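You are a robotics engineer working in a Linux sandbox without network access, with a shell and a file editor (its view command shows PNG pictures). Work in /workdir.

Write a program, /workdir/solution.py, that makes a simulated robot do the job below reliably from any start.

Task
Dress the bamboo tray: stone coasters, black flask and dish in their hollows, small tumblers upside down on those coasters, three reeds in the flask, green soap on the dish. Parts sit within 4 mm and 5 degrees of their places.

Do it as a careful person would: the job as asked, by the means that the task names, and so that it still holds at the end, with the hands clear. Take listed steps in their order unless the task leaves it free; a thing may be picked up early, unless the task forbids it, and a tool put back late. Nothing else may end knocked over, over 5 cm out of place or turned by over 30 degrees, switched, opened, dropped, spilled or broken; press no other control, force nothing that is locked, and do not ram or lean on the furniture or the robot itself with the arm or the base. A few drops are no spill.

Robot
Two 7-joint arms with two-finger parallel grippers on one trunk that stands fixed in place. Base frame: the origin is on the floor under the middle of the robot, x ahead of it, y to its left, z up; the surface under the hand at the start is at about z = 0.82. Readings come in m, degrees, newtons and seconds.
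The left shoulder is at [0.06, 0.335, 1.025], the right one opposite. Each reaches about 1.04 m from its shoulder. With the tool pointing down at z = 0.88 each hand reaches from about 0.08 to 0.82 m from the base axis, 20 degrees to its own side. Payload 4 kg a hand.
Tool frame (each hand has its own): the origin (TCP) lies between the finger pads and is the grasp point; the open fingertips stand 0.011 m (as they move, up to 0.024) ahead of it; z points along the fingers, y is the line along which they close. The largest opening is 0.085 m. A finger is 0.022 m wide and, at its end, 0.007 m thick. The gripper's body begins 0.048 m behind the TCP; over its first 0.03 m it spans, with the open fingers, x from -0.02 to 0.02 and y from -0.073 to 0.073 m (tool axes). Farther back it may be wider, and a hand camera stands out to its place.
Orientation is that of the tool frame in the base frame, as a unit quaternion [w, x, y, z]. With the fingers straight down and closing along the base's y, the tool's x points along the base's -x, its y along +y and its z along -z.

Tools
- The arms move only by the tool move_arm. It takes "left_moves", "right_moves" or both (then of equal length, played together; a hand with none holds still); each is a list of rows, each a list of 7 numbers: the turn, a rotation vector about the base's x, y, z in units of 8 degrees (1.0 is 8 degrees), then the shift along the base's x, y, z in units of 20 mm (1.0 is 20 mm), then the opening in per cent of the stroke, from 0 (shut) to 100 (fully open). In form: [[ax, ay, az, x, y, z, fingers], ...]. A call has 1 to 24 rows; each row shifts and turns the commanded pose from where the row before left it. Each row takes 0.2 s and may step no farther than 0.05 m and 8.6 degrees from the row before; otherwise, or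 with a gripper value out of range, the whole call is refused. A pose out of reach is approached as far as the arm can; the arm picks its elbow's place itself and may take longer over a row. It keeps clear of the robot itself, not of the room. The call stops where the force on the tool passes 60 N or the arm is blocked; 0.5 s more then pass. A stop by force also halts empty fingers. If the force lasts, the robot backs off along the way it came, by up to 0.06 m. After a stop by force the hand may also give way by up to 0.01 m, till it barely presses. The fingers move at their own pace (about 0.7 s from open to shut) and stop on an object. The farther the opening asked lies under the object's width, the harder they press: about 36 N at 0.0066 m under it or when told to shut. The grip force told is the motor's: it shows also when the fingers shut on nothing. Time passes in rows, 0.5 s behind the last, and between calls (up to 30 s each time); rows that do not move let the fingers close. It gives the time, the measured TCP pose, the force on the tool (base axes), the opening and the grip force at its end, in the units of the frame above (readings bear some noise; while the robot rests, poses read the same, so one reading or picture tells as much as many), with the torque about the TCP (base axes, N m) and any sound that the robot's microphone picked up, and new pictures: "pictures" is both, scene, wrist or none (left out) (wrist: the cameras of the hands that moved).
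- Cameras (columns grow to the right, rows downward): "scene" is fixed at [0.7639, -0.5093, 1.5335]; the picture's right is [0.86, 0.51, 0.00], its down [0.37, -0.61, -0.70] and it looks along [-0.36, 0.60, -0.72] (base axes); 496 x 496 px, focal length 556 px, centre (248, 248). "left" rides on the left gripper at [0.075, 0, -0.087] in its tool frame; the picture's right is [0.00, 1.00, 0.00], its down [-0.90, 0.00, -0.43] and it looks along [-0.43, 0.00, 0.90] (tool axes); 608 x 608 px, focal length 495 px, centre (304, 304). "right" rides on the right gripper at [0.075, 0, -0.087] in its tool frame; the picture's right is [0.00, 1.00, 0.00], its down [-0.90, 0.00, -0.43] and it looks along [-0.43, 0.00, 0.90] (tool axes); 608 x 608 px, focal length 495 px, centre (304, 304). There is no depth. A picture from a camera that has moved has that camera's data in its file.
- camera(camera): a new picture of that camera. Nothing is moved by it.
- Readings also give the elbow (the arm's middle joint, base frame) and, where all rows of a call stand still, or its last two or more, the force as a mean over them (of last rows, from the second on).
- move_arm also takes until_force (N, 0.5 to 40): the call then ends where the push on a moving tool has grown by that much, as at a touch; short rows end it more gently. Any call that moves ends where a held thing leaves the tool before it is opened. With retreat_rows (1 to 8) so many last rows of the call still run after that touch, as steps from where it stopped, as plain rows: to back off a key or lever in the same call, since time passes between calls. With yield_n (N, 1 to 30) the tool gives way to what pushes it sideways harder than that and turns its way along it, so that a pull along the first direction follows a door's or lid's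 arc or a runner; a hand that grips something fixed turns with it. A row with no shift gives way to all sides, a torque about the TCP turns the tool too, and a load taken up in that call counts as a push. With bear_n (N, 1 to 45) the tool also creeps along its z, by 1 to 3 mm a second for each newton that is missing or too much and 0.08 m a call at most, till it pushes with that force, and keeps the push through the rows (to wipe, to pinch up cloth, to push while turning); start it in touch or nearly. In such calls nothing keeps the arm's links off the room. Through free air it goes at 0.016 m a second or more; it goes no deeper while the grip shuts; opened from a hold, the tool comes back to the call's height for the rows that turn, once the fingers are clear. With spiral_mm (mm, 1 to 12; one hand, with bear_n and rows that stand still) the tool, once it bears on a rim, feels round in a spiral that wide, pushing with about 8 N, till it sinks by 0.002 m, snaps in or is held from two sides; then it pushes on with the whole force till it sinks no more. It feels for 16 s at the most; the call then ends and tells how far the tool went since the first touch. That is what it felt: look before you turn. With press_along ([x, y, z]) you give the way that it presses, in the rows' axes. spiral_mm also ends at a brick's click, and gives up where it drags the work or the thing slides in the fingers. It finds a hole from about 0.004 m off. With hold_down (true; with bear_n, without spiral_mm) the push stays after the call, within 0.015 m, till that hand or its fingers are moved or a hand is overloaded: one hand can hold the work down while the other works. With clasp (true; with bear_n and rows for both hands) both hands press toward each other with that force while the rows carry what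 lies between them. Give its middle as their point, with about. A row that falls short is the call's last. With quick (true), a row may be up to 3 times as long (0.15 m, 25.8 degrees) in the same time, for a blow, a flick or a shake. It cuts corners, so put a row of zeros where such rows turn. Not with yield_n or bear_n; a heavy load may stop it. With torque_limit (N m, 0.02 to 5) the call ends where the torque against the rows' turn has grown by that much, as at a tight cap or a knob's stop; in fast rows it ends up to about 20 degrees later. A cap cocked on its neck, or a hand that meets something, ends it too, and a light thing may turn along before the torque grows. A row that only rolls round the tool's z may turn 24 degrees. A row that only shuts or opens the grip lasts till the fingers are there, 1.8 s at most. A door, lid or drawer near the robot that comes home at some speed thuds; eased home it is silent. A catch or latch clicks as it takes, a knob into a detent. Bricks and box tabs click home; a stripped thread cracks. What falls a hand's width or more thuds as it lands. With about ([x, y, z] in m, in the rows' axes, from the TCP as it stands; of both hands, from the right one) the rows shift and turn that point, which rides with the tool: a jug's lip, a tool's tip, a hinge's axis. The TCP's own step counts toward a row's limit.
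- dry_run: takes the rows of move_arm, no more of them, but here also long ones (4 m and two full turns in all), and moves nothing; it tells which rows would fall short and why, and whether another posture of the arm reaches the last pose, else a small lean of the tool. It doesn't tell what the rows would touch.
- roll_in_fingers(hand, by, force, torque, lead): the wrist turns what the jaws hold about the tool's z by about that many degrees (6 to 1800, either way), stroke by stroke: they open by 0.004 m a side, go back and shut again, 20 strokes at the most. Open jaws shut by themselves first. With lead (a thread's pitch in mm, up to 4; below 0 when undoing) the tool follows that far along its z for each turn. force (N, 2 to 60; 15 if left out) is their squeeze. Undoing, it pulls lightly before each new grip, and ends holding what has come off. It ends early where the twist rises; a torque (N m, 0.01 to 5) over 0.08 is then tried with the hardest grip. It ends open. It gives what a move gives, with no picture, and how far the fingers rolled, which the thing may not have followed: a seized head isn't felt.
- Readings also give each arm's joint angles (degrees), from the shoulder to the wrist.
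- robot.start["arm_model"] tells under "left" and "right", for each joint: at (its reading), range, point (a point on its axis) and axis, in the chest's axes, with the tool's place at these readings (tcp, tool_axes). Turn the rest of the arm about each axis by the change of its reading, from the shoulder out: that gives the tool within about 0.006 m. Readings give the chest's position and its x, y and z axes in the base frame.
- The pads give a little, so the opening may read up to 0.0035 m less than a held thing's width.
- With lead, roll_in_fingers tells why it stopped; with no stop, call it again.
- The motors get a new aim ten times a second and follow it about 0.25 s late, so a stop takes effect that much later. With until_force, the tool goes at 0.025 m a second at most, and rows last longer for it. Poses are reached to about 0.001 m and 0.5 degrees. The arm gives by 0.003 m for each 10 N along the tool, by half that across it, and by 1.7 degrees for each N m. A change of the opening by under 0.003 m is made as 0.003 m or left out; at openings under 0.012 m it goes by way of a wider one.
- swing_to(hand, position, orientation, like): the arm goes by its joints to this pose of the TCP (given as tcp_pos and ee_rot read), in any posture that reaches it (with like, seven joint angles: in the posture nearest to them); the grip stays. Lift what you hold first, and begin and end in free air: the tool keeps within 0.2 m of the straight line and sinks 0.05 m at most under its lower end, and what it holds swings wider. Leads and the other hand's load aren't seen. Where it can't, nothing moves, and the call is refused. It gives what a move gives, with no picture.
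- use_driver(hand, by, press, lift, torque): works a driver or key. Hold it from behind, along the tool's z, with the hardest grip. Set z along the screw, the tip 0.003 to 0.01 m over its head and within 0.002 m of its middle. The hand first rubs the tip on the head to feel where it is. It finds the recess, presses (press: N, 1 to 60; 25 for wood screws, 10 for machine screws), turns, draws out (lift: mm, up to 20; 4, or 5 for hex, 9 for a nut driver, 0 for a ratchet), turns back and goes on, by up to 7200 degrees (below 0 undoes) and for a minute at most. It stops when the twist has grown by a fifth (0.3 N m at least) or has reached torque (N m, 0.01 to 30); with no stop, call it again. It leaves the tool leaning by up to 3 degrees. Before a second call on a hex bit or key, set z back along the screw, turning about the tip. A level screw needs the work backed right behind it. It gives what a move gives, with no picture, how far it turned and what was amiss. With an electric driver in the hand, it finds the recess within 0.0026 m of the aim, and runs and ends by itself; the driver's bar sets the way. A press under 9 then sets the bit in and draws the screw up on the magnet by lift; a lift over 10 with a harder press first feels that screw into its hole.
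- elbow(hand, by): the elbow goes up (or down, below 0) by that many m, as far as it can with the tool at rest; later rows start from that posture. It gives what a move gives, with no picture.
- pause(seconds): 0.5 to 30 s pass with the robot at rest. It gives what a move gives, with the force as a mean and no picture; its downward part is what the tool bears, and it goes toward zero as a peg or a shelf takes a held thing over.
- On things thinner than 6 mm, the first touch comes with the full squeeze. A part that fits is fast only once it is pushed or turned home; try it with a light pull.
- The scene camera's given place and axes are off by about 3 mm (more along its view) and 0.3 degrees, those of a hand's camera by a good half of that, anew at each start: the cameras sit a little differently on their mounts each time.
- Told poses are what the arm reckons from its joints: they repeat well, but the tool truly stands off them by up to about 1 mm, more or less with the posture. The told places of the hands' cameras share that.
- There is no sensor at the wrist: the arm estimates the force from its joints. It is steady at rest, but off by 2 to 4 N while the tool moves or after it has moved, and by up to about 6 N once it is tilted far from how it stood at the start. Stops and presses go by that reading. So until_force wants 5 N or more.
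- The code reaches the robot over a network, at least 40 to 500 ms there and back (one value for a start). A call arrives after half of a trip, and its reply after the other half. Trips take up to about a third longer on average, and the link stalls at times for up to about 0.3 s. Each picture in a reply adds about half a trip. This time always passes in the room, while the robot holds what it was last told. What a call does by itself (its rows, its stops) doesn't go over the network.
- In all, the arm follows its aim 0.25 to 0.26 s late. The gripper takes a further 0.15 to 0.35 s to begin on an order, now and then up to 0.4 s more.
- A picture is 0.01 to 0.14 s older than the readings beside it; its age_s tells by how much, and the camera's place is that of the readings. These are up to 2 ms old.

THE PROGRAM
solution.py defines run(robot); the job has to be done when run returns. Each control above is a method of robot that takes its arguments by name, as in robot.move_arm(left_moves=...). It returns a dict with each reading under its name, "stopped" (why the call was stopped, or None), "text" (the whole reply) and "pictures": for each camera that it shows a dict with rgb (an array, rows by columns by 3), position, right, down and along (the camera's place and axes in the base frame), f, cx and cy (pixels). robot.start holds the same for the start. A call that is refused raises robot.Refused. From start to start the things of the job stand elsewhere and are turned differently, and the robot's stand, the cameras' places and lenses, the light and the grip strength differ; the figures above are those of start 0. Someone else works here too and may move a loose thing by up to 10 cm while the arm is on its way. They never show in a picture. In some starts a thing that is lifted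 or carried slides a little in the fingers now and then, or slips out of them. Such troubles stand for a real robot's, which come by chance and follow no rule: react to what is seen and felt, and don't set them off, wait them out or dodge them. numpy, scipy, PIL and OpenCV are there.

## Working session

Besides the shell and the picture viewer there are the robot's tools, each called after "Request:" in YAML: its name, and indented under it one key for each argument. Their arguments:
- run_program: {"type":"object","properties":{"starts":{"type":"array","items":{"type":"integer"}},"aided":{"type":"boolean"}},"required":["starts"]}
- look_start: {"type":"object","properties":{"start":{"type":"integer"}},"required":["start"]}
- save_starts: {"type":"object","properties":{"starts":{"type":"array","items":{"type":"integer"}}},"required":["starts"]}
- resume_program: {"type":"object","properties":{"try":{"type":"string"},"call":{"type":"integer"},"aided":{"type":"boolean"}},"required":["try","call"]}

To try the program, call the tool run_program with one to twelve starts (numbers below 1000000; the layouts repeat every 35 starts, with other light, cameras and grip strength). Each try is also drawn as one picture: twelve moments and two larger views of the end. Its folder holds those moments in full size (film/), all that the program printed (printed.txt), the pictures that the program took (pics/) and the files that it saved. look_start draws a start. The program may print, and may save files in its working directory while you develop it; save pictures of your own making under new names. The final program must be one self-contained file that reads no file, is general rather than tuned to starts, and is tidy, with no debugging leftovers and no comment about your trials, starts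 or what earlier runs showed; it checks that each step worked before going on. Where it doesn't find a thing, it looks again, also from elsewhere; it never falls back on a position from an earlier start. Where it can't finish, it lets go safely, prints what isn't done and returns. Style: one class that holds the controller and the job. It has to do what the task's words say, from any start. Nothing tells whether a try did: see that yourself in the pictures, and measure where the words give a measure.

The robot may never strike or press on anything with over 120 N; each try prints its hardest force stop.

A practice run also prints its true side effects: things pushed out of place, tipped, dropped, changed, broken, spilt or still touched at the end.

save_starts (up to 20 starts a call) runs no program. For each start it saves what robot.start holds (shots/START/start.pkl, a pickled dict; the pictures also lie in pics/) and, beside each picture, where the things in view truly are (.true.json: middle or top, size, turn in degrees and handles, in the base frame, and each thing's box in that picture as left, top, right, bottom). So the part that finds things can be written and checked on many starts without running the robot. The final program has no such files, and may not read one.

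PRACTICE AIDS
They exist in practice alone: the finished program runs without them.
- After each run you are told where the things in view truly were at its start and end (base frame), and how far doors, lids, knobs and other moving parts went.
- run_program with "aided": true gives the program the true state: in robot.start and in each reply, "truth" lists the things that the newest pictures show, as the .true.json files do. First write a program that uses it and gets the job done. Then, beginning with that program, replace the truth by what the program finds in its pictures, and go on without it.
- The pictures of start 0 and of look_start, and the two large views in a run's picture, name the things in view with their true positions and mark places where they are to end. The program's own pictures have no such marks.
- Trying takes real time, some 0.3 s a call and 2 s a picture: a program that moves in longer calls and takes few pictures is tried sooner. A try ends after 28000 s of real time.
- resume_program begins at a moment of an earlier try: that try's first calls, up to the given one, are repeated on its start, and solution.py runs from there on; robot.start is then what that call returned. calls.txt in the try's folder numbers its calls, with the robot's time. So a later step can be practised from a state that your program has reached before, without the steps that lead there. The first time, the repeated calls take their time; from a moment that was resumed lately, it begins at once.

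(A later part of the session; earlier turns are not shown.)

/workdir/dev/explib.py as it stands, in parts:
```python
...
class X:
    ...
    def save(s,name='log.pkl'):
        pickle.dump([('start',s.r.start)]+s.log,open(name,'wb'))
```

View /tmp/events.png

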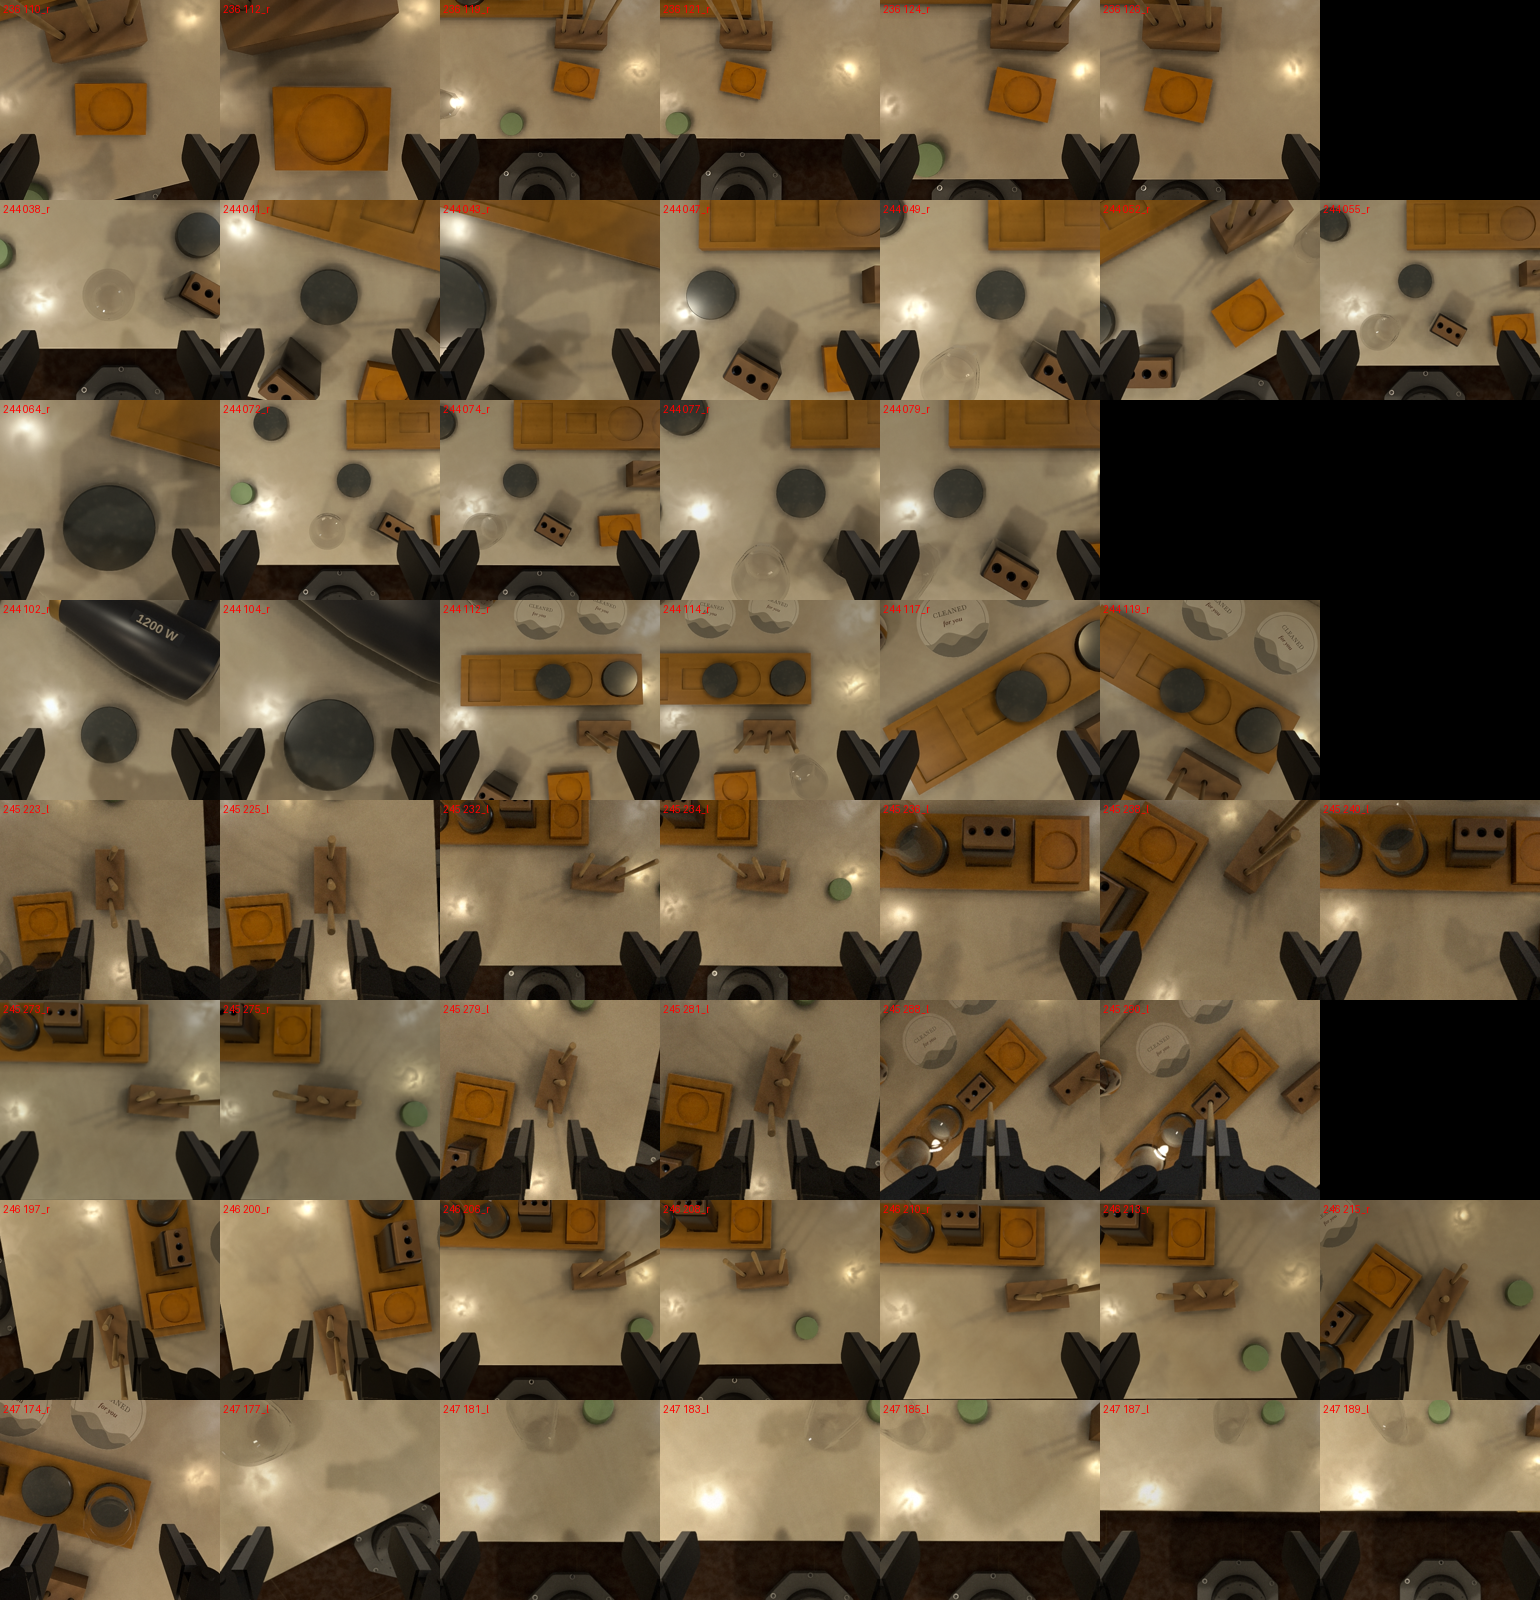

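Request:
run_program:
  starts: [248,249,250,251,252,253,254,255,256,257,258,259]
  aided: false

```text
start 248: the program ran to its end; ended at 1863 s after 704 calls; force stops 0; side effects: none; picture: runs/028_start248/film.png
truly, at the start (base frame, m): bamboo tray middle [0.629, -0.051, 0.827], turned -90.0 degrees; stone coaster middle [0.586, 0.178, 0.825], turned -175.0 degrees; small tumbler middle [0.509, 0.26, 0.859], turned 8.0 degrees; stone coaster middle [0.484, 0.002, 0.825], turned -95.0 degrees; small tumbler middle [0.378, -0.123, 0.859], turned -136.0 degrees; scent flask middle [0.47, -0.098, 0.855], turned 125.0 degrees; thick reed middle [0.524, -0.179, 0.911], turned -88.0 degrees; thick reed middle [0.525, -0.211, 0.911], turned -88.0 degrees; thick reed middle [0.526, -0.243, 0.911], turned -88.0 degrees; small dish middle [0.501, -0.357, 0.827], turned -91.0 degrees; soap cake middle [0.454, 0.081, 0.828], turned 55.0 degrees; reed stand middle [0.527, -0.213, 0.837], turned -88.0 degrees; hair dryer middle [0.786, 0.245, 0.857], turned -90.0 degrees; spent reed middle [0.8, 0.048, 0.917], turned -90.0 degrees; hair dryer switch middle [0.807, 0.198, 0.869], slid to -0.0 (shut 0.0, open 0.016); reed diffuser middle [0.8, 0.035, 0.862], turned -90.0 degrees
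truly, at the end (base frame, m): bamboo tray middle [0.624, -0.049, 0.827], turned -92.0 degrees; stone coaster middle [0.629, 0.077, 0.836], turned 153.0 degrees; small tumbler middle [0.628, 0.076, 0.881], turned -25.0 degrees; stone coaster middle [0.627, -0.007, 0.836], turned -62.0 degrees; small tumbler middle [0.626, -0.007, 0.881], turned 119.0 degrees; scent flask middle [0.624, -0.091, 0.866], turned 88.0 degrees; thick reed middle [0.624, -0.091, 0.931], turned -47.0 degrees; thick reed middle [0.624, -0.071, 0.931], turned -92.0 degrees; thick reed middle [0.623, -0.112, 0.931], turned -46.0 degrees; small dish middle [0.646, -0.282, 0.827], turned -16.0 degrees; soap cake middle [0.454, 0.081, 0.828], turned 55.0 degrees; drinking glass middle [0.583, -0.592, 0.864], turned -83.0 degrees; cleaning cloth middle [0.497, 0.898, 0.823], its own corners [[0.387, 1.013, 0.823], [0.381, 0.795, 0.823], [0.601, 0.788, 0.823], [0.607, 1.005, 0.823]], 100% lying open
truly, parts that move: hair dryer switch slides from 0 (shut) to 16 (open) mm: -0 at the start, -0 to -0 on the way, -0 at the end; bamboo box drawer slides from 0 (shut) to 150 (open) mm: 0 at the start, 0 to 0 on the way, 0 at the end; top supply drawer slides from 0 (shut) to 360 (open) mm: 0 at the start, 0 to 0 on the way, 0 at the end; middle supply drawer slides from 0 (shut) to 360 (open) mm: 0 at the start, 0 to 0 on the way, 0 at the end
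Not done: a dish isn't seen to be in its place; a soap isn't seen to be in its place.

start 249: the program ran to its end; ended at 679 s after 262 calls; force stops 0; side effects: none; picture: runs/028_start249/film.png
truly, at the start (base frame, m): bamboo tray middle [0.672, 0.05, 0.827], turned -91.0 degrees; stone coaster middle [0.562, 0.205, 0.825], turned -89.0 degrees; small tumbler middle [0.48, 0.341, 0.859], turned -157.0 degrees; stone coaster middle [0.453, 0.117, 0.825], turned -121.0 degrees; small tumbler middle [0.692, 0.345, 0.859], turned 76.0 degrees; scent flask middle [0.553, 0.06, 0.855], turned 21.0 degrees; thick reed middle [0.539, -0.031, 0.911], turned -95.0 degrees; thick reed middle [0.536, -0.062, 0.911], turned -95.0 degrees; thick reed middle [0.533, -0.094, 0.911], turned -95.0 degrees; small dish middle [0.675, -0.212, 0.827], turned -51.0 degrees; soap cake middle [0.463, 0.253, 0.828], turned 54.0 degrees; reed stand middle [0.538, -0.064, 0.837], turned -95.0 degrees; sponge middle [0.74, 0.57, 0.836]; hair dryer middle [0.836, 0.345, 0.857], turned -90.0 degrees
truly, at the end (base frame, m): bamboo tray middle [0.672, 0.05, 0.827], turned -91.0 degrees; stone coaster middle [0.674, 0.177, 0.836], turned -120.0 degrees; small tumbler middle [0.672, 0.092, 0.881], turned -114.0 degrees; stone coaster middle [0.674, 0.092, 0.836], turned -92.0 degrees; small tumbler middle [0.673, 0.176, 0.881], turned -11.0 degrees; scent flask middle [0.671, 0.008, 0.866], turned 89.0 degrees; thick reed middle [0.67, 0.008, 0.931], turned -45.0 degrees; thick reed middle [0.67, -0.012, 0.931], turned -117.0 degrees; thick reed middle [0.671, 0.029, 0.931], turned -166.0 degrees; small dish middle [0.67, -0.076, 0.838], turned 89.0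 degrees; soap cake middle [0.671, -0.076, 0.851], turned 9.0 degrees; drinking glass middle [0.633, -0.492, 0.864], turned -83.0 degrees
truly, parts that move: hair dryer switch slides from 0 (shut) to 16 (open) mm: -0 at the start, -0 to -0 on the way, -0 at the end; bamboo box drawer slides from 0 (shut) to 150 (open) mm: 0 at the start, 0 to 0 on the way, 0 at the end
The tray is dressed.

start 250: the program ran to its end; ended at 610 s after 278 calls; force stops 0; side effects: none; picture: runs/028_start250/film.png
truly, at the start (base frame, m): bamboo tray middle [0.635, -0.108, 0.827], turned -90.0 degrees; stone coaster middle [0.555, 0.173, 0.825], turned -159.0 degrees; small tumbler middle [0.429, 0.146, 0.859], turned 8.0 degrees; stone coaster middle [0.515, -0.039, 0.825], turned -84.0 degrees; small tumbler middle [0.417, -0.042, 0.859], turned -77.0 degrees; scent flask middle [0.628, -0.378, 0.855], turned -162.0 degrees; thick reed middle [0.519, -0.259, 0.911], turned -92.0 degrees; thick reed middle [0.518, -0.291, 0.911], turned -92.0 degrees; thick reed middle [0.517, -0.323, 0.911], turned -92.0 degrees; small dish middle [0.433, -0.267, 0.827], turned -85.0 degrees; soap cake middle [0.479, -0.179, 0.828], turned 93.0 degrees; reed stand middle [0.52, -0.293, 0.837], turned -92.0 degrees; hair dryer middle [0.786, 0.195, 0.857], turned -90.0 degrees; spent reed middle [0.8, -0.002, 0.917], turned -90.0 degrees; paper coaster middle [0.765, -0.252, 0.82], turned -111.0 degrees; drinking glass middle [0.583, -0.642, 0.864], turned -83.0 degrees
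truly, at the end (base frame, m): bamboo tray middle [0.635, -0.108, 0.827], turned -90.0 degrees; stone coaster middle [0.635, -0.066, 0.836], turned -170.0 degrees; small tumbler middle [0.635, -0.066, 0.881], turned 7.0 degrees; stone coaster middle [0.635, 0.017, 0.836], turned -79.0 degrees; small tumbler middle [0.636, 0.019, 0.881], turned 108.0 degrees; scent flask middle [0.635, -0.151, 0.866], turned -90.0 degrees; thick reed middle [0.635, -0.131, 0.931], turned -16.0 degrees; thick reed middle [0.635, -0.171, 0.931], turned -75.0 degrees; thick reed middle [0.635, -0.151, 0.931], turned -105.0 degrees; small dish middle [0.634, -0.234, 0.838], turned 90.0 degrees; soap cake middle [0.635, -0.233, 0.851], turned 168.0 degrees; drinking glass middle [0.583, -0.642, 0.864], turned -83.0 degrees
truly, parts that move: hair dryer switch slides from 0 (shut) to 16 (open) mm: -0 at the start, -0 to -0 on the way, -0 at the end
The tray is dressed.

start 251: the program ran to its end; ended at 725 s after 257 calls; force stops 0; side effects: none; picture: runs/028_start251/film.png
truly, at the start (base frame, m): bamboo tray middle [0.689, 0.037, 0.827], turned 88.0 degrees; stone coaster middle [0.653, 0.34, 0.825], turned -5.0 degrees; small tumbler middle [0.462, 0.238, 0.859], turned 163.0 degrees; stone coaster middle [0.561, 0.176, 0.825], turned 136.0 degrees; small tumbler middle [0.448, 0.137, 0.859], turned -112.0 degrees; scent flask middle [0.58, 0.039, 0.855], turned -112.0 degrees; thick reed middle [0.575, -0.093, 0.911], turned -90.0 degrees; thick reed middle [0.576, -0.125, 0.911], turned -90.0 degrees; thick reed middle [0.576, -0.157, 0.911], turned -90.0 degrees; small dish middle [0.494, -0.106, 0.827], turned -7.0 degrees; soap cake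 middle [0.475, 0.006, 0.828], turned 38.0 degrees; reed stand middle [0.578, -0.127, 0.837], turned -90.0 degrees
truly, at the end (base frame, m): bamboo tray middle [0.689, 0.037, 0.827], turned 88.0 degrees; stone coaster middle [0.688, -0.005, 0.836], turned -23.0 degrees; small tumbler middle [0.687, -0.005, 0.881], turned -90.0 degrees; stone coaster middle [0.684, -0.088, 0.836], turned 25.0 degrees; small tumbler middle [0.685, -0.089, 0.881], turned 80.0 degrees; scent flask middle [0.691, 0.079, 0.866], turned -93.0 degrees; thick reed middle [0.692, 0.079, 0.931], turned -63.0 degrees; thick reed middle [0.689, 0.059, 0.931], turned -107.0 degrees; thick reed middle [0.692, 0.099, 0.931], turned -77.0 degrees; small dish middle [0.695, 0.163, 0.838], turned -92.0 degrees; soap cake middle [0.694, 0.163, 0.851], turned 4.0 degrees; drinking glass middle [0.633, -0.492, 0.864], turned -83.0 degrees
truly, parts that move: hair dryer switch slides from 0 (shut) to 16 (open) mm: -0 at the start, -0 to -0 on the way, -0 at the end; bamboo box drawer slides from 0 (shut) to 150 (open) mm: 0 at the start, 0 to 0 on the way, 0 at the end
The tray is dressed.

start 252: the program ran to its end; ended at 630 s after 259 calls; force stops 0; side effects: none; picture: runs/028_start252/film.png
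truly, at the start (base frame, m): bamboo tray middle [0.678, 0.098, 0.827], turned -92.0 degrees; stone coaster middle [0.563, 0.245, 0.825], turned 2.0 degrees; small tumbler middle [0.461, 0.258, 0.859], turned -75.0 degrees; stone coaster middle [0.521, 0.04, 0.825], turned 79.0 degrees; small tumbler middle [0.532, 0.134, 0.859], turned 47.0 degrees; scent flask middle [0.764, -0.161, 0.855], turned -115.0 degrees; thick reed middle [0.568, -0.032, 0.911], turned -101.0 degrees; thick reed middle [0.562, -0.064, 0.911], turned -101.0 degrees; thick reed middle [0.555, -0.095, 0.911], turned -101.0 degrees; small dish middle [0.527, -0.183, 0.827], turned 27.0 degrees; soap cake middle [0.59, 0.443, 0.828], turned -19.0 degrees; drinking glass middle [0.633, -0.442, 0.864], turned -83.0 degrees
truly, at the end (base frame, m): bamboo tray middle [0.678, 0.098, 0.827], turned -92.0 degrees; stone coaster middle [0.682, 0.223, 0.836], turned 30.0 degrees; small tumbler middle [0.679, 0.14, 0.881], turned 73.0 degrees; stone coaster middle [0.679, 0.14, 0.836], turned 18.0 degrees; small tumbler middle [0.682, 0.223, 0.881], turned -62.0 degrees; scent flask middle [0.677, 0.056, 0.866], turned -91.0 degrees; thick reed middle [0.678, 0.076, 0.931], turned -154.0 degrees; thick reed middle [0.677, 0.035, 0.931], turned -106.0 degrees; thick reed middle [0.677, 0.055, 0.931], turned -152.0 degrees; small dish middle [0.675, -0.028, 0.838], turned 89.0 degrees; soap cake middle [0.674, -0.028, 0.851], turned 40.0 degrees; drinking glass middle [0.633, -0.442, 0.864], turned -83.0 degrees
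truly, parts that move: hair dryer switch slides from 0 (shut) to 16 (open) mm: -0 at the start, -0 to -0 on the way, -0 at the end; bamboo box drawer slides from 0 (shut) to 150 (open) mm: 0 at the start, 0 to 0 on the way, 0 at the end
The tray is dressed.

start 253: the program ran to its end; ended at 610 s after 262 calls; force stops 0; side effects: none; picture: runs/028_start253/film.png
truly, at the start (base frame, m): bamboo tray middle [0.675, 0.01, 0.827], turned -92.0 degrees; stone coaster middle [0.559, 0.158, 0.825], turned -91.0 degrees; small tumbler middle [0.481, 0.286, 0.859], turned -71.0 degrees; stone coaster middle [0.659, 0.246, 0.825], turned 3.0 degrees; small tumbler middle [0.526, 0.025, 0.859], turned -30.0 degrees; scent flask middle [0.478, -0.243, 0.855], turned -166.0 degrees; thick reed middle [0.573, -0.09, 0.911], turned -85.0 degrees; thick reed middle [0.576, -0.122, 0.911], turned -85.0 degrees; thick reed middle [0.578, -0.154, 0.911], turned -85.0 degrees; small dish middle [0.578, -0.264, 0.827], turned -141.0 degrees; soap cake middle [0.478, 0.188, 0.828], turned -121.0 degrees; reed stand middle [0.578, -0.123, 0.837], turned -85.0 degrees
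truly, at the end (base frame, m): bamboo tray middle [0.675, 0.01, 0.827], turned -92.0 degrees; stone coaster middle [0.677, 0.051, 0.836], turned -48.0 degrees; small tumbler middle [0.677, 0.052, 0.881], turned 69.0 degrees; stone coaster middle [0.68, 0.136, 0.836], turned 31.0 degrees; small tumbler middle [0.68, 0.136, 0.881], turned -17.0 degrees; scent flask middle [0.674, -0.032, 0.866], turned -93.0 degrees; thick reed middle [0.676, -0.012, 0.931], turned -152.0 degrees; thick reed middle [0.674, -0.052, 0.931], turned -108.0 degrees; thick reed middle [0.673, -0.033, 0.931], turned -152.0 degrees; small dish middle [0.671, -0.117, 0.838], turned -92.0 degrees; soap cake middle [0.671, -0.117, 0.851], turned -93.0 degrees; drinking glass middle [0.633, -0.542, 0.864], turned -83.0 degrees
truly, parts that move: hair dryer switch slides from 0 (shut) to 16 (open) mm: -0 at the start, -0 to -0 on the way, -0 at the end
The tray is dressed.

start 254: the program ran to its end; ended at 766 s after 296 calls; force stops 0; side effects: none; picture: runs/028_start254/film.png
truly, at the start (base frame, m): bamboo tray middle [0.736, -0.004, 0.827], turned -89.0 degrees; stone coaster middle [0.691, 0.235, 0.825], turned -122.0 degrees; small tumbler middle [0.536, 0.156, 0.859], turned 32.0 degrees; stone coaster middle [0.554, 0.285, 0.825], turned 71.0 degrees; small tumbler middle [0.51, 0.002, 0.859], turned 75.0 degrees; scent flask middle [0.577, -0.309, 0.855], turned -57.0 degrees; thick reed middle [0.633, -0.083, 0.911], turned -95.0 degrees; thick reed middle [0.63, -0.115, 0.911], turned -95.0 degrees; thick reed middle [0.627, -0.147, 0.911], turned -95.0 degrees; small dish middle [0.545, -0.129, 0.827], turned -136.0 degrees; soap cake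 middle [0.675, -0.314, 0.828], turned 15.0 degrees; reed stand middle [0.632, -0.117, 0.837], turned -95.0 degrees; drinking glass middle [0.683, -0.542, 0.864], turned -83.0 degrees
truly, at the end (base frame, m): bamboo tray middle [0.736, -0.004, 0.827], turned -89.0 degrees; stone coaster middle [0.735, 0.122, 0.836], turned -121.0 degrees; small tumbler middle [0.735, 0.122, 0.881], turned 0.0 degrees; stone coaster middle [0.736, 0.038, 0.836], turned -18.0 degrees; small tumbler middle [0.734, 0.038, 0.881], turned -90.0 degrees; scent flask middle [0.736, -0.046, 0.866], turned -89.0 degrees; thick reed middle [0.735, -0.067, 0.931], turned -74.0 degrees; thick reed middle [0.735, -0.026, 0.931], turned -78.0 degrees; thick reed middle [0.736, -0.047, 0.931], turned -149.0 degrees; small dish middle [0.737, -0.13, 0.838], turned -90.0 degrees; soap cake middle [0.737, -0.13, 0.851], turned 98.0 degrees; drinking glass middle [0.683, -0.542, 0.864], turned -83.0 degrees
truly, parts that move: hair dryer switch slides from 0 (shut) to 16 (open) mm: -0 at the start, -0 to -0 on the way, -0 at the end
The tray is dressed.

start 255: the program ran to its end; ended at 635 s after 246 calls; force stops 0; side effects: none; picture: runs/028_start255/film.png
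truly, at the start (base frame, m): bamboo tray middle [0.688, -0.129, 0.827], turned -91.0 degrees; stone coaster middle [0.624, 0.16, 0.825], turned 124.0 degrees; small tumbler middle [0.518, 0.107, 0.859], turned 47.0 degrees; stone coaster middle [0.581, -0.005, 0.825], turned -95.0 degrees; small tumbler middle [0.575, 0.292, 0.859], turned -121.0 degrees; scent flask middle [0.47, -0.06, 0.855], turned 166.0 degrees; thick reed middle [0.582, -0.189, 0.911], turned -91.0 degrees; thick reed middle [0.582, -0.221, 0.911], turned -91.0 degrees; thick reed middle [0.581, -0.253, 0.911], turned -91.0 degrees; small dish middle [0.493, -0.162, 0.827], turned 75.0 degrees; soap cake middle [0.534, -0.336, 0.828], turned 128.0 degrees
truly, at the end (base frame, m): small tumbler middle [0.688, -0.087, 0.881], turned -163.0 degrees; thick reed middle [0.688, -0.171, 0.931], turned -151.0 degrees; thick reed middle [0.687, -0.15, 0.931], turned -106.0 degrees; thick reed middle [0.687, -0.191, 0.931], turned -60.0 degrees; drinking glass middle [0.633, -0.592, 0.864], turned -83.0 degrees
truly, parts that move: hair dryer switch slides from 0 (shut) to 16 (open) mm: -0 at the start, -0 to -0 on the way, -0 at the end; top supply drawer slides from 0 (shut) to 360 (open) mm: 0 at the start, 0 to 0 on the way, 0 at the end
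The tray is dressed.

start 256: the program ran to its end; ended at 685 s after 305 calls; force stops 0; side effects: none; picture: runs/028_start256/film.png
truly, at the start (base frame, m): bamboo tray middle [0.67, 0.06, 0.827], turned -90.0 degrees; stone coaster middle [0.593, 0.36, 0.825], turned -87.0 degrees; small tumbler middle [0.461, 0.233, 0.859], turned -155.0 degrees; stone coaster middle [0.689, -0.205, 0.825], turned 5.0 degrees; small tumbler middle [0.512, 0.127, 0.859], turned 129.0 degrees; scent flask middle [0.448, -0.002, 0.855], turned -176.0 degrees; thick reed middle [0.556, -0.037, 0.911], turned -86.0 degrees; thick reed middle [0.559, -0.069, 0.911], turned -86.0 degrees; thick reed middle [0.561, -0.101, 0.911], turned -86.0 degrees; small dish middle [0.582, -0.181, 0.827], turned -142.0 degrees; soap cake middle [0.577, -0.287, 0.828], turned -113.0 degrees; reed stand middle [0.561, -0.07, 0.837], turned -86.0 degrees
truly, at the end (base frame, m): bamboo tray middle [0.67, 0.06, 0.827], turned -90.0 degrees; stone coaster middle [0.671, 0.186, 0.836], turned -163.0 degrees; small tumbler middle [0.67, 0.103, 0.881], turned 152.0 degrees; stone coaster middle [0.671, 0.103, 0.836], turned 65.0 degrees; small tumbler middle [0.67, 0.186, 0.881], turned -99.0 degrees; scent flask middle [0.671, 0.018, 0.866], turned -90.0 degrees; thick reed middle [0.671, 0.018, 0.931], turned -46.0 degrees; thick reed middle [0.671, -0.003, 0.931], turned -106.0 degrees; thick reed middle [0.671, 0.038, 0.931], turned -151.0 degrees; small dish middle [0.67, -0.065, 0.838], turned -90.0 degrees; soap cake middle [0.67, -0.066, 0.851], turned -128.0 degrees; drinking glass middle [0.633, -0.492, 0.864], turned -83.0 degrees
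truly, parts that move: hair dryer switch slides from 0 (shut) to 16 (open) mm: -0 at the start, -0 to -0 on the way, -0 at the end; bamboo box drawer slides from 0 (shut) to 150 (open) mm: 0 at the start, 0 to 0 on the way, 0 at the end
The tray is dressed.

start 257: the program ran to its end; ended at 745 s after 316 calls; force stops 0; side effects: none; picture: runs/028_start257/film.png
truly, at the start (base frame, m): bamboo tray middle [0.722, 0.019, 0.827], turned 93.0 degrees; stone coaster middle [0.636, 0.319, 0.825], turned 20.0 degrees; small tumbler middle [0.601, 0.146, 0.859], turned 168.0 degrees; stone coaster middle [0.566, 0.006, 0.825], turned 36.0 degrees; small tumbler middle [0.508, 0.135, 0.859], turned -139.0 degrees; scent flask middle [0.717, -0.253, 0.855], turned 161.0 degrees; thick reed middle [0.62, -0.114, 0.911], turned -90.0 degrees; thick reed middle [0.62, -0.146, 0.911], turned -90.0 degrees; thick reed middle [0.62, -0.178, 0.911], turned -90.0 degrees; small dish middle [0.51, -0.142, 0.827], turned 40.0 degrees; soap cake middle [0.528, -0.261, 0.828], turned -143.0 degrees; reed stand middle [0.622, -0.147, 0.837], turned -90.0 degrees
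truly, at the end (base frame, m): bamboo tray middle [0.722, 0.019, 0.827], turned 93.0 degrees; stone coaster middle [0.725, -0.023, 0.836], turned 19.0 degrees; small tumbler middle [0.73, -0.107, 0.881], turned -135.0 degrees; stone coaster middle [0.729, -0.107, 0.836], turned -50.0 degrees; small tumbler middle [0.725, -0.023, 0.881], turned 112.0 degrees; scent flask middle [0.72, 0.061, 0.866], turned 93.0 degrees; thick reed middle [0.722, 0.041, 0.931], turned -42.0 degrees; thick reed middle [0.72, 0.081, 0.931], turned 13.0 degrees; thick reed middle [0.72, 0.061, 0.931], turned -171.0 degrees; small dish middle [0.716, 0.145, 0.838], turned 93.0 degrees; soap cake middle [0.717, 0.145, 0.851], turned -140.0 degrees; drinking glass middle [0.683, -0.542, 0.864], turned -83.0 degrees
truly, parts that move: hair dryer switch slides from 0 (shut) to 16 (open) mm: -0 at the start, -0 to -0 on the way, -0 at the end
The tray is dressed.

start 258: the program ran to its end; ended at 685 s after 263 calls; force stops 0; side effects: none; picture: runs/028_start258/film.png
truly, at the start (base frame, m): bamboo tray middle [0.676, -0.021, 0.827], turned -89.0 degrees; stone coaster middle [0.607, 0.241, 0.825], turned -62.0 degrees; small tumbler middle [0.494, 0.303, 0.859], turned -48.0 degrees; stone coaster middle [0.54, 0.092, 0.825], turned -116.0 degrees; small tumbler middle [0.562, -0.042, 0.859], turned -68.0 degrees; scent flask middle [0.47, -0.06, 0.855], turned -86.0 degrees; thick reed middle [0.559, -0.135, 0.911], turned -100.0 degrees; thick reed middle [0.553, -0.167, 0.911], turned -100.0 degrees; thick reed middle [0.548, -0.198, 0.911], turned -100.0 degrees; small dish middle [0.455, -0.189, 0.827], turned 160.0 degrees; soap cake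 middle [0.576, -0.276, 0.828], turned -4.0 degrees; reed stand middle [0.555, -0.169, 0.837], turned -100.0 degrees
truly, at the end (base frame, m): bamboo tray middle [0.676, -0.021, 0.827], turned -89.0 degrees; stone coaster middle [0.676, 0.021, 0.836], turned -136.0 degrees; small tumbler middle [0.675, 0.021, 0.881], turned 80.0 degrees; stone coaster middle [0.673, 0.105, 0.836], turned -173.0 degrees; small tumbler middle [0.673, 0.105, 0.881], turned 66.0 degrees; scent flask middle [0.677, -0.063, 0.866], turned -88.0 degrees; thick reed middle [0.678, -0.063, 0.931], turned -163.0 degrees; thick reed middle [0.676, -0.043, 0.931], turned -132.0 degrees; thick reed middle [0.678, -0.084, 0.931], turned -14.0 degrees; small dish middle [0.68, -0.147, 0.838], turned -88.0 degrees; soap cake middle [0.68, -0.147, 0.851], turned -18.0 degrees; drinking glass middle [0.633, -0.542, 0.864], turned -83.0 degrees
truly, parts that move: hair dryer switch slides from 0 (shut) to 16 (open) mm: -0 at the start, -0 to -0 on the way, -0 at the end; bamboo box drawer slides from 0 (shut) to 150 (open) mm: 0 at the start, 0 to 0 on the way, 0 at the end
The tray is dressed.

start 259: the program ran to its end; ended at 546 s after 255 calls; force stops 0; side effects: none; picture: runs/028_start259/film.png
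truly, at the start (base frame, m): bamboo tray middle [0.635, -0.1, 0.827], turned -90.0 degrees; stone coaster middle [0.468, 0.157, 0.825], turned 170.0 degrees; small tumbler middle [0.415, 0.064, 0.859], turned -95.0 degrees; stone coaster middle [0.531, 0.002, 0.825], turned -173.0 degrees; small tumbler middle [0.394, -0.062, 0.859], turned -29.0 degrees; scent flask middle [0.502, -0.099, 0.855], turned -111.0 degrees; thick reed middle [0.534, -0.241, 0.911], turned -103.0 degrees; thick reed middle [0.527, -0.272, 0.911], turned -103.0 degrees; thick reed middle [0.52, -0.303, 0.911], turned -103.0 degrees; small dish middle [0.43, -0.257, 0.827], turned -128.0 degrees; soap cake middle [0.4, -0.148, 0.828], turned -94.0 degrees; reed stand middle [0.528, -0.274, 0.837], turned -103.0 degrees; drinking glass middle [0.583, -0.642, 0.864], turned -83.0 degrees
truly, at the end (base frame, m): bamboo tray middle [0.635, -0.1, 0.827], turned -90.0 degrees; stone coaster middle [0.637, -0.058, 0.836], turned -159.0 degrees; small tumbler middle [0.635, 0.027, 0.881], turned 113.0 degrees; stone coaster middle [0.636, 0.026, 0.836], turned -127.0 degrees; small tumbler middle [0.635, -0.058, 0.881], turned 14.0 degrees; scent flask middle [0.635, -0.142, 0.866], turned -90.0 degrees; thick reed middle [0.635, -0.142, 0.931], turned -121.0 degrees; thick reed middle [0.634, -0.162, 0.931], turned -104.0 degrees; thick reed middle [0.634, -0.122, 0.931], turned 1.0 degrees; small dish middle [0.635, -0.226, 0.838], turned -90.0 degrees; soap cake middle [0.635, -0.225, 0.851], turned -19.0 degrees; drinking glass middle [0.583, -0.642, 0.864], turned -83.0 degrees
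truly, parts that move: hair dryer switch slides from 0 (shut) to 16 (open) mm: -0 at the start, -0 to -0 on the way, -0 at the end
The tray is dressed.
```

View /workdir/runs/028_start248/film.png

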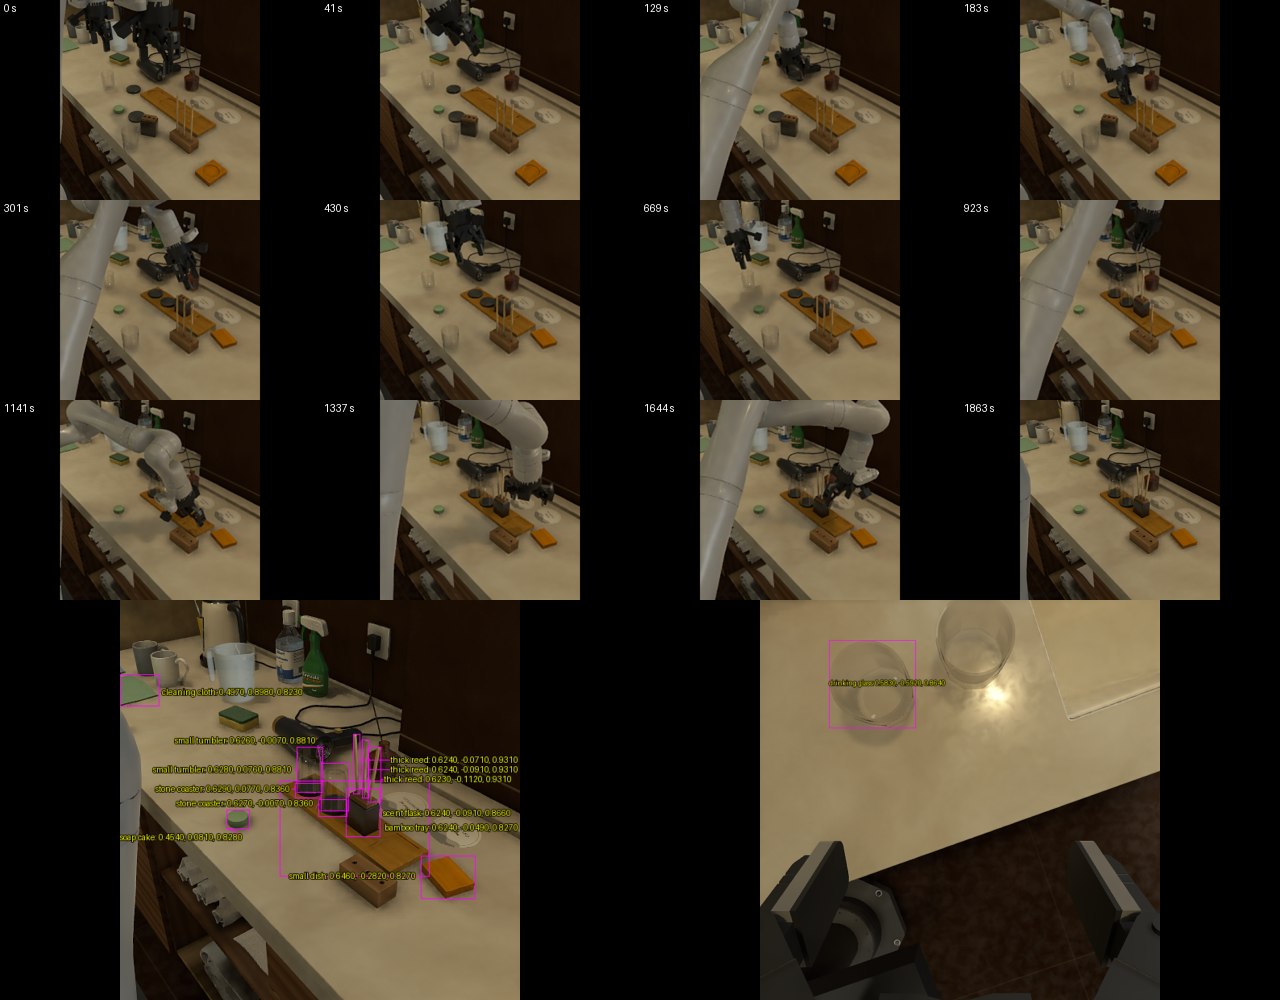

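```bash
cd /workdir/runs && cmp ../solution.py ../dev/final.py; ls 028_start248/pics | grep png | sed 's/_\(.\).*/\1/' | tr '\n' ' '; python - <<'E'
from PIL import Image,ImageDraw
import glob,os
P=sorted(glob.glob('028_start255/pics/*.png'))[-2:]+sorted(glob.glob('028_start255/film/*.png'))[-1:]
S=Image.new('RGB',(1200,400))
for i,p in enumerate(P): S.paste(Image.open(p).convert('RGB').resize((400,400)),(400*i,0))
S.save('/tmp/a.png')
E
```

```text
000l 000r 000s 006l 009l 011l 014l 018r 021r 023r 026r 035r 038r 041r 043r 051r 053r 060r 067l 069l 076l 078l 087l 092r 094r 102r 104r 113r 115r 118r 126r 128r 131r 133r 138l 140l 148l 150l 155r 157r 161r 164r 167r 169r 177r 179r 184l 186l 193l 196l 198l 200l 208l 210l 218r 220r 229r 231r 234r 236r 239r 242r 244r 246r 250r 253r 255r 259r 261r 266l 268l 275l 277l 279l 282l 288l 291r 293r 302r 304r 309r 315l 317l 323l 326r 329r 337r 339r 344r 350l 352l 358l 360l 362l 370l 374r 376r 382r 385r 387r 396r 398r 400r 407r 409r 411r 417r 419r 421r 426l 428l 435l 437l 441r 443r 451r 453r 457l 459l 466l 468l 471l 474l 483l 485l 489r 491r 499r 501r 505l 507l 514l 516l 519l 521l 531l 533l 537r 539r 546r 548r 551r 553r 561r 563r 566r 568r 576r 578r 581r 583r 590r 592r 596l 598l 605l 607l 609l 611l 614l 616l 623l 625l 629l 631l 638l 640l 644l 646l 655l 657l 661r 663r 670r 672r 675r 677r 684r 686r 689r 691r 699r 701r 703r 705r 712r 715r 719l 721l 728l 730l 732l 734l 741l 743l 745l 747l 754l 757l 761l 763l 
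```

View /tmp/a.png

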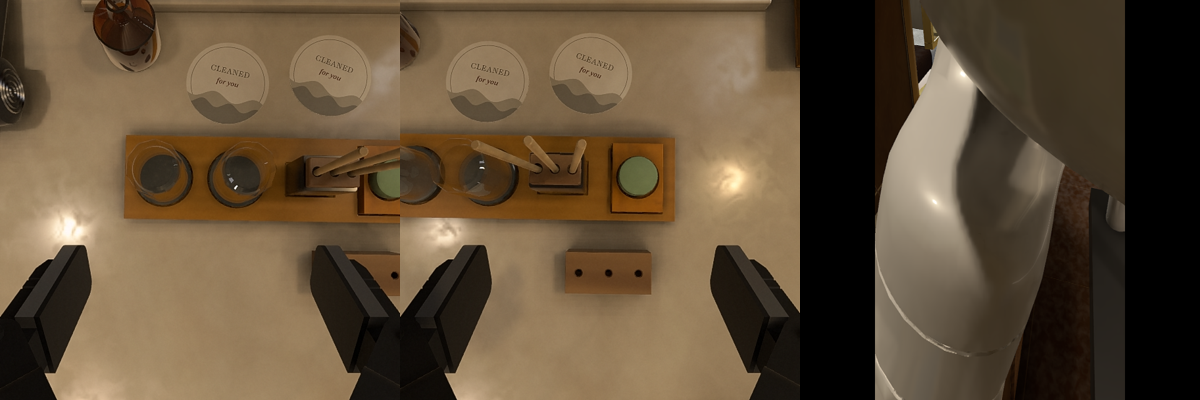

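```bash
cd /workdir/runs && python - <<'E'
from PIL import Image,ImageDraw
import glob,os
P=[p for p in sorted(glob.glob('028_start248/pics/*.png')) if 113<=int(os.path.basename(p)[:3])<=246][:32]
S=Image.new('RGB',(200*8,190*4))
for c,p in enumerate(P):
    im=Image.open(p).convert('RGB').crop((40,50,568,552)).resize((200,190)); ImageDraw.Draw(im).text((3,3),os.path.basename(p)[:5],fill='red'); S.paste(im,(200*(c%8),190*(c//8)))
S.save('/tmp/a.png')
E
```

```text
(no output)
```

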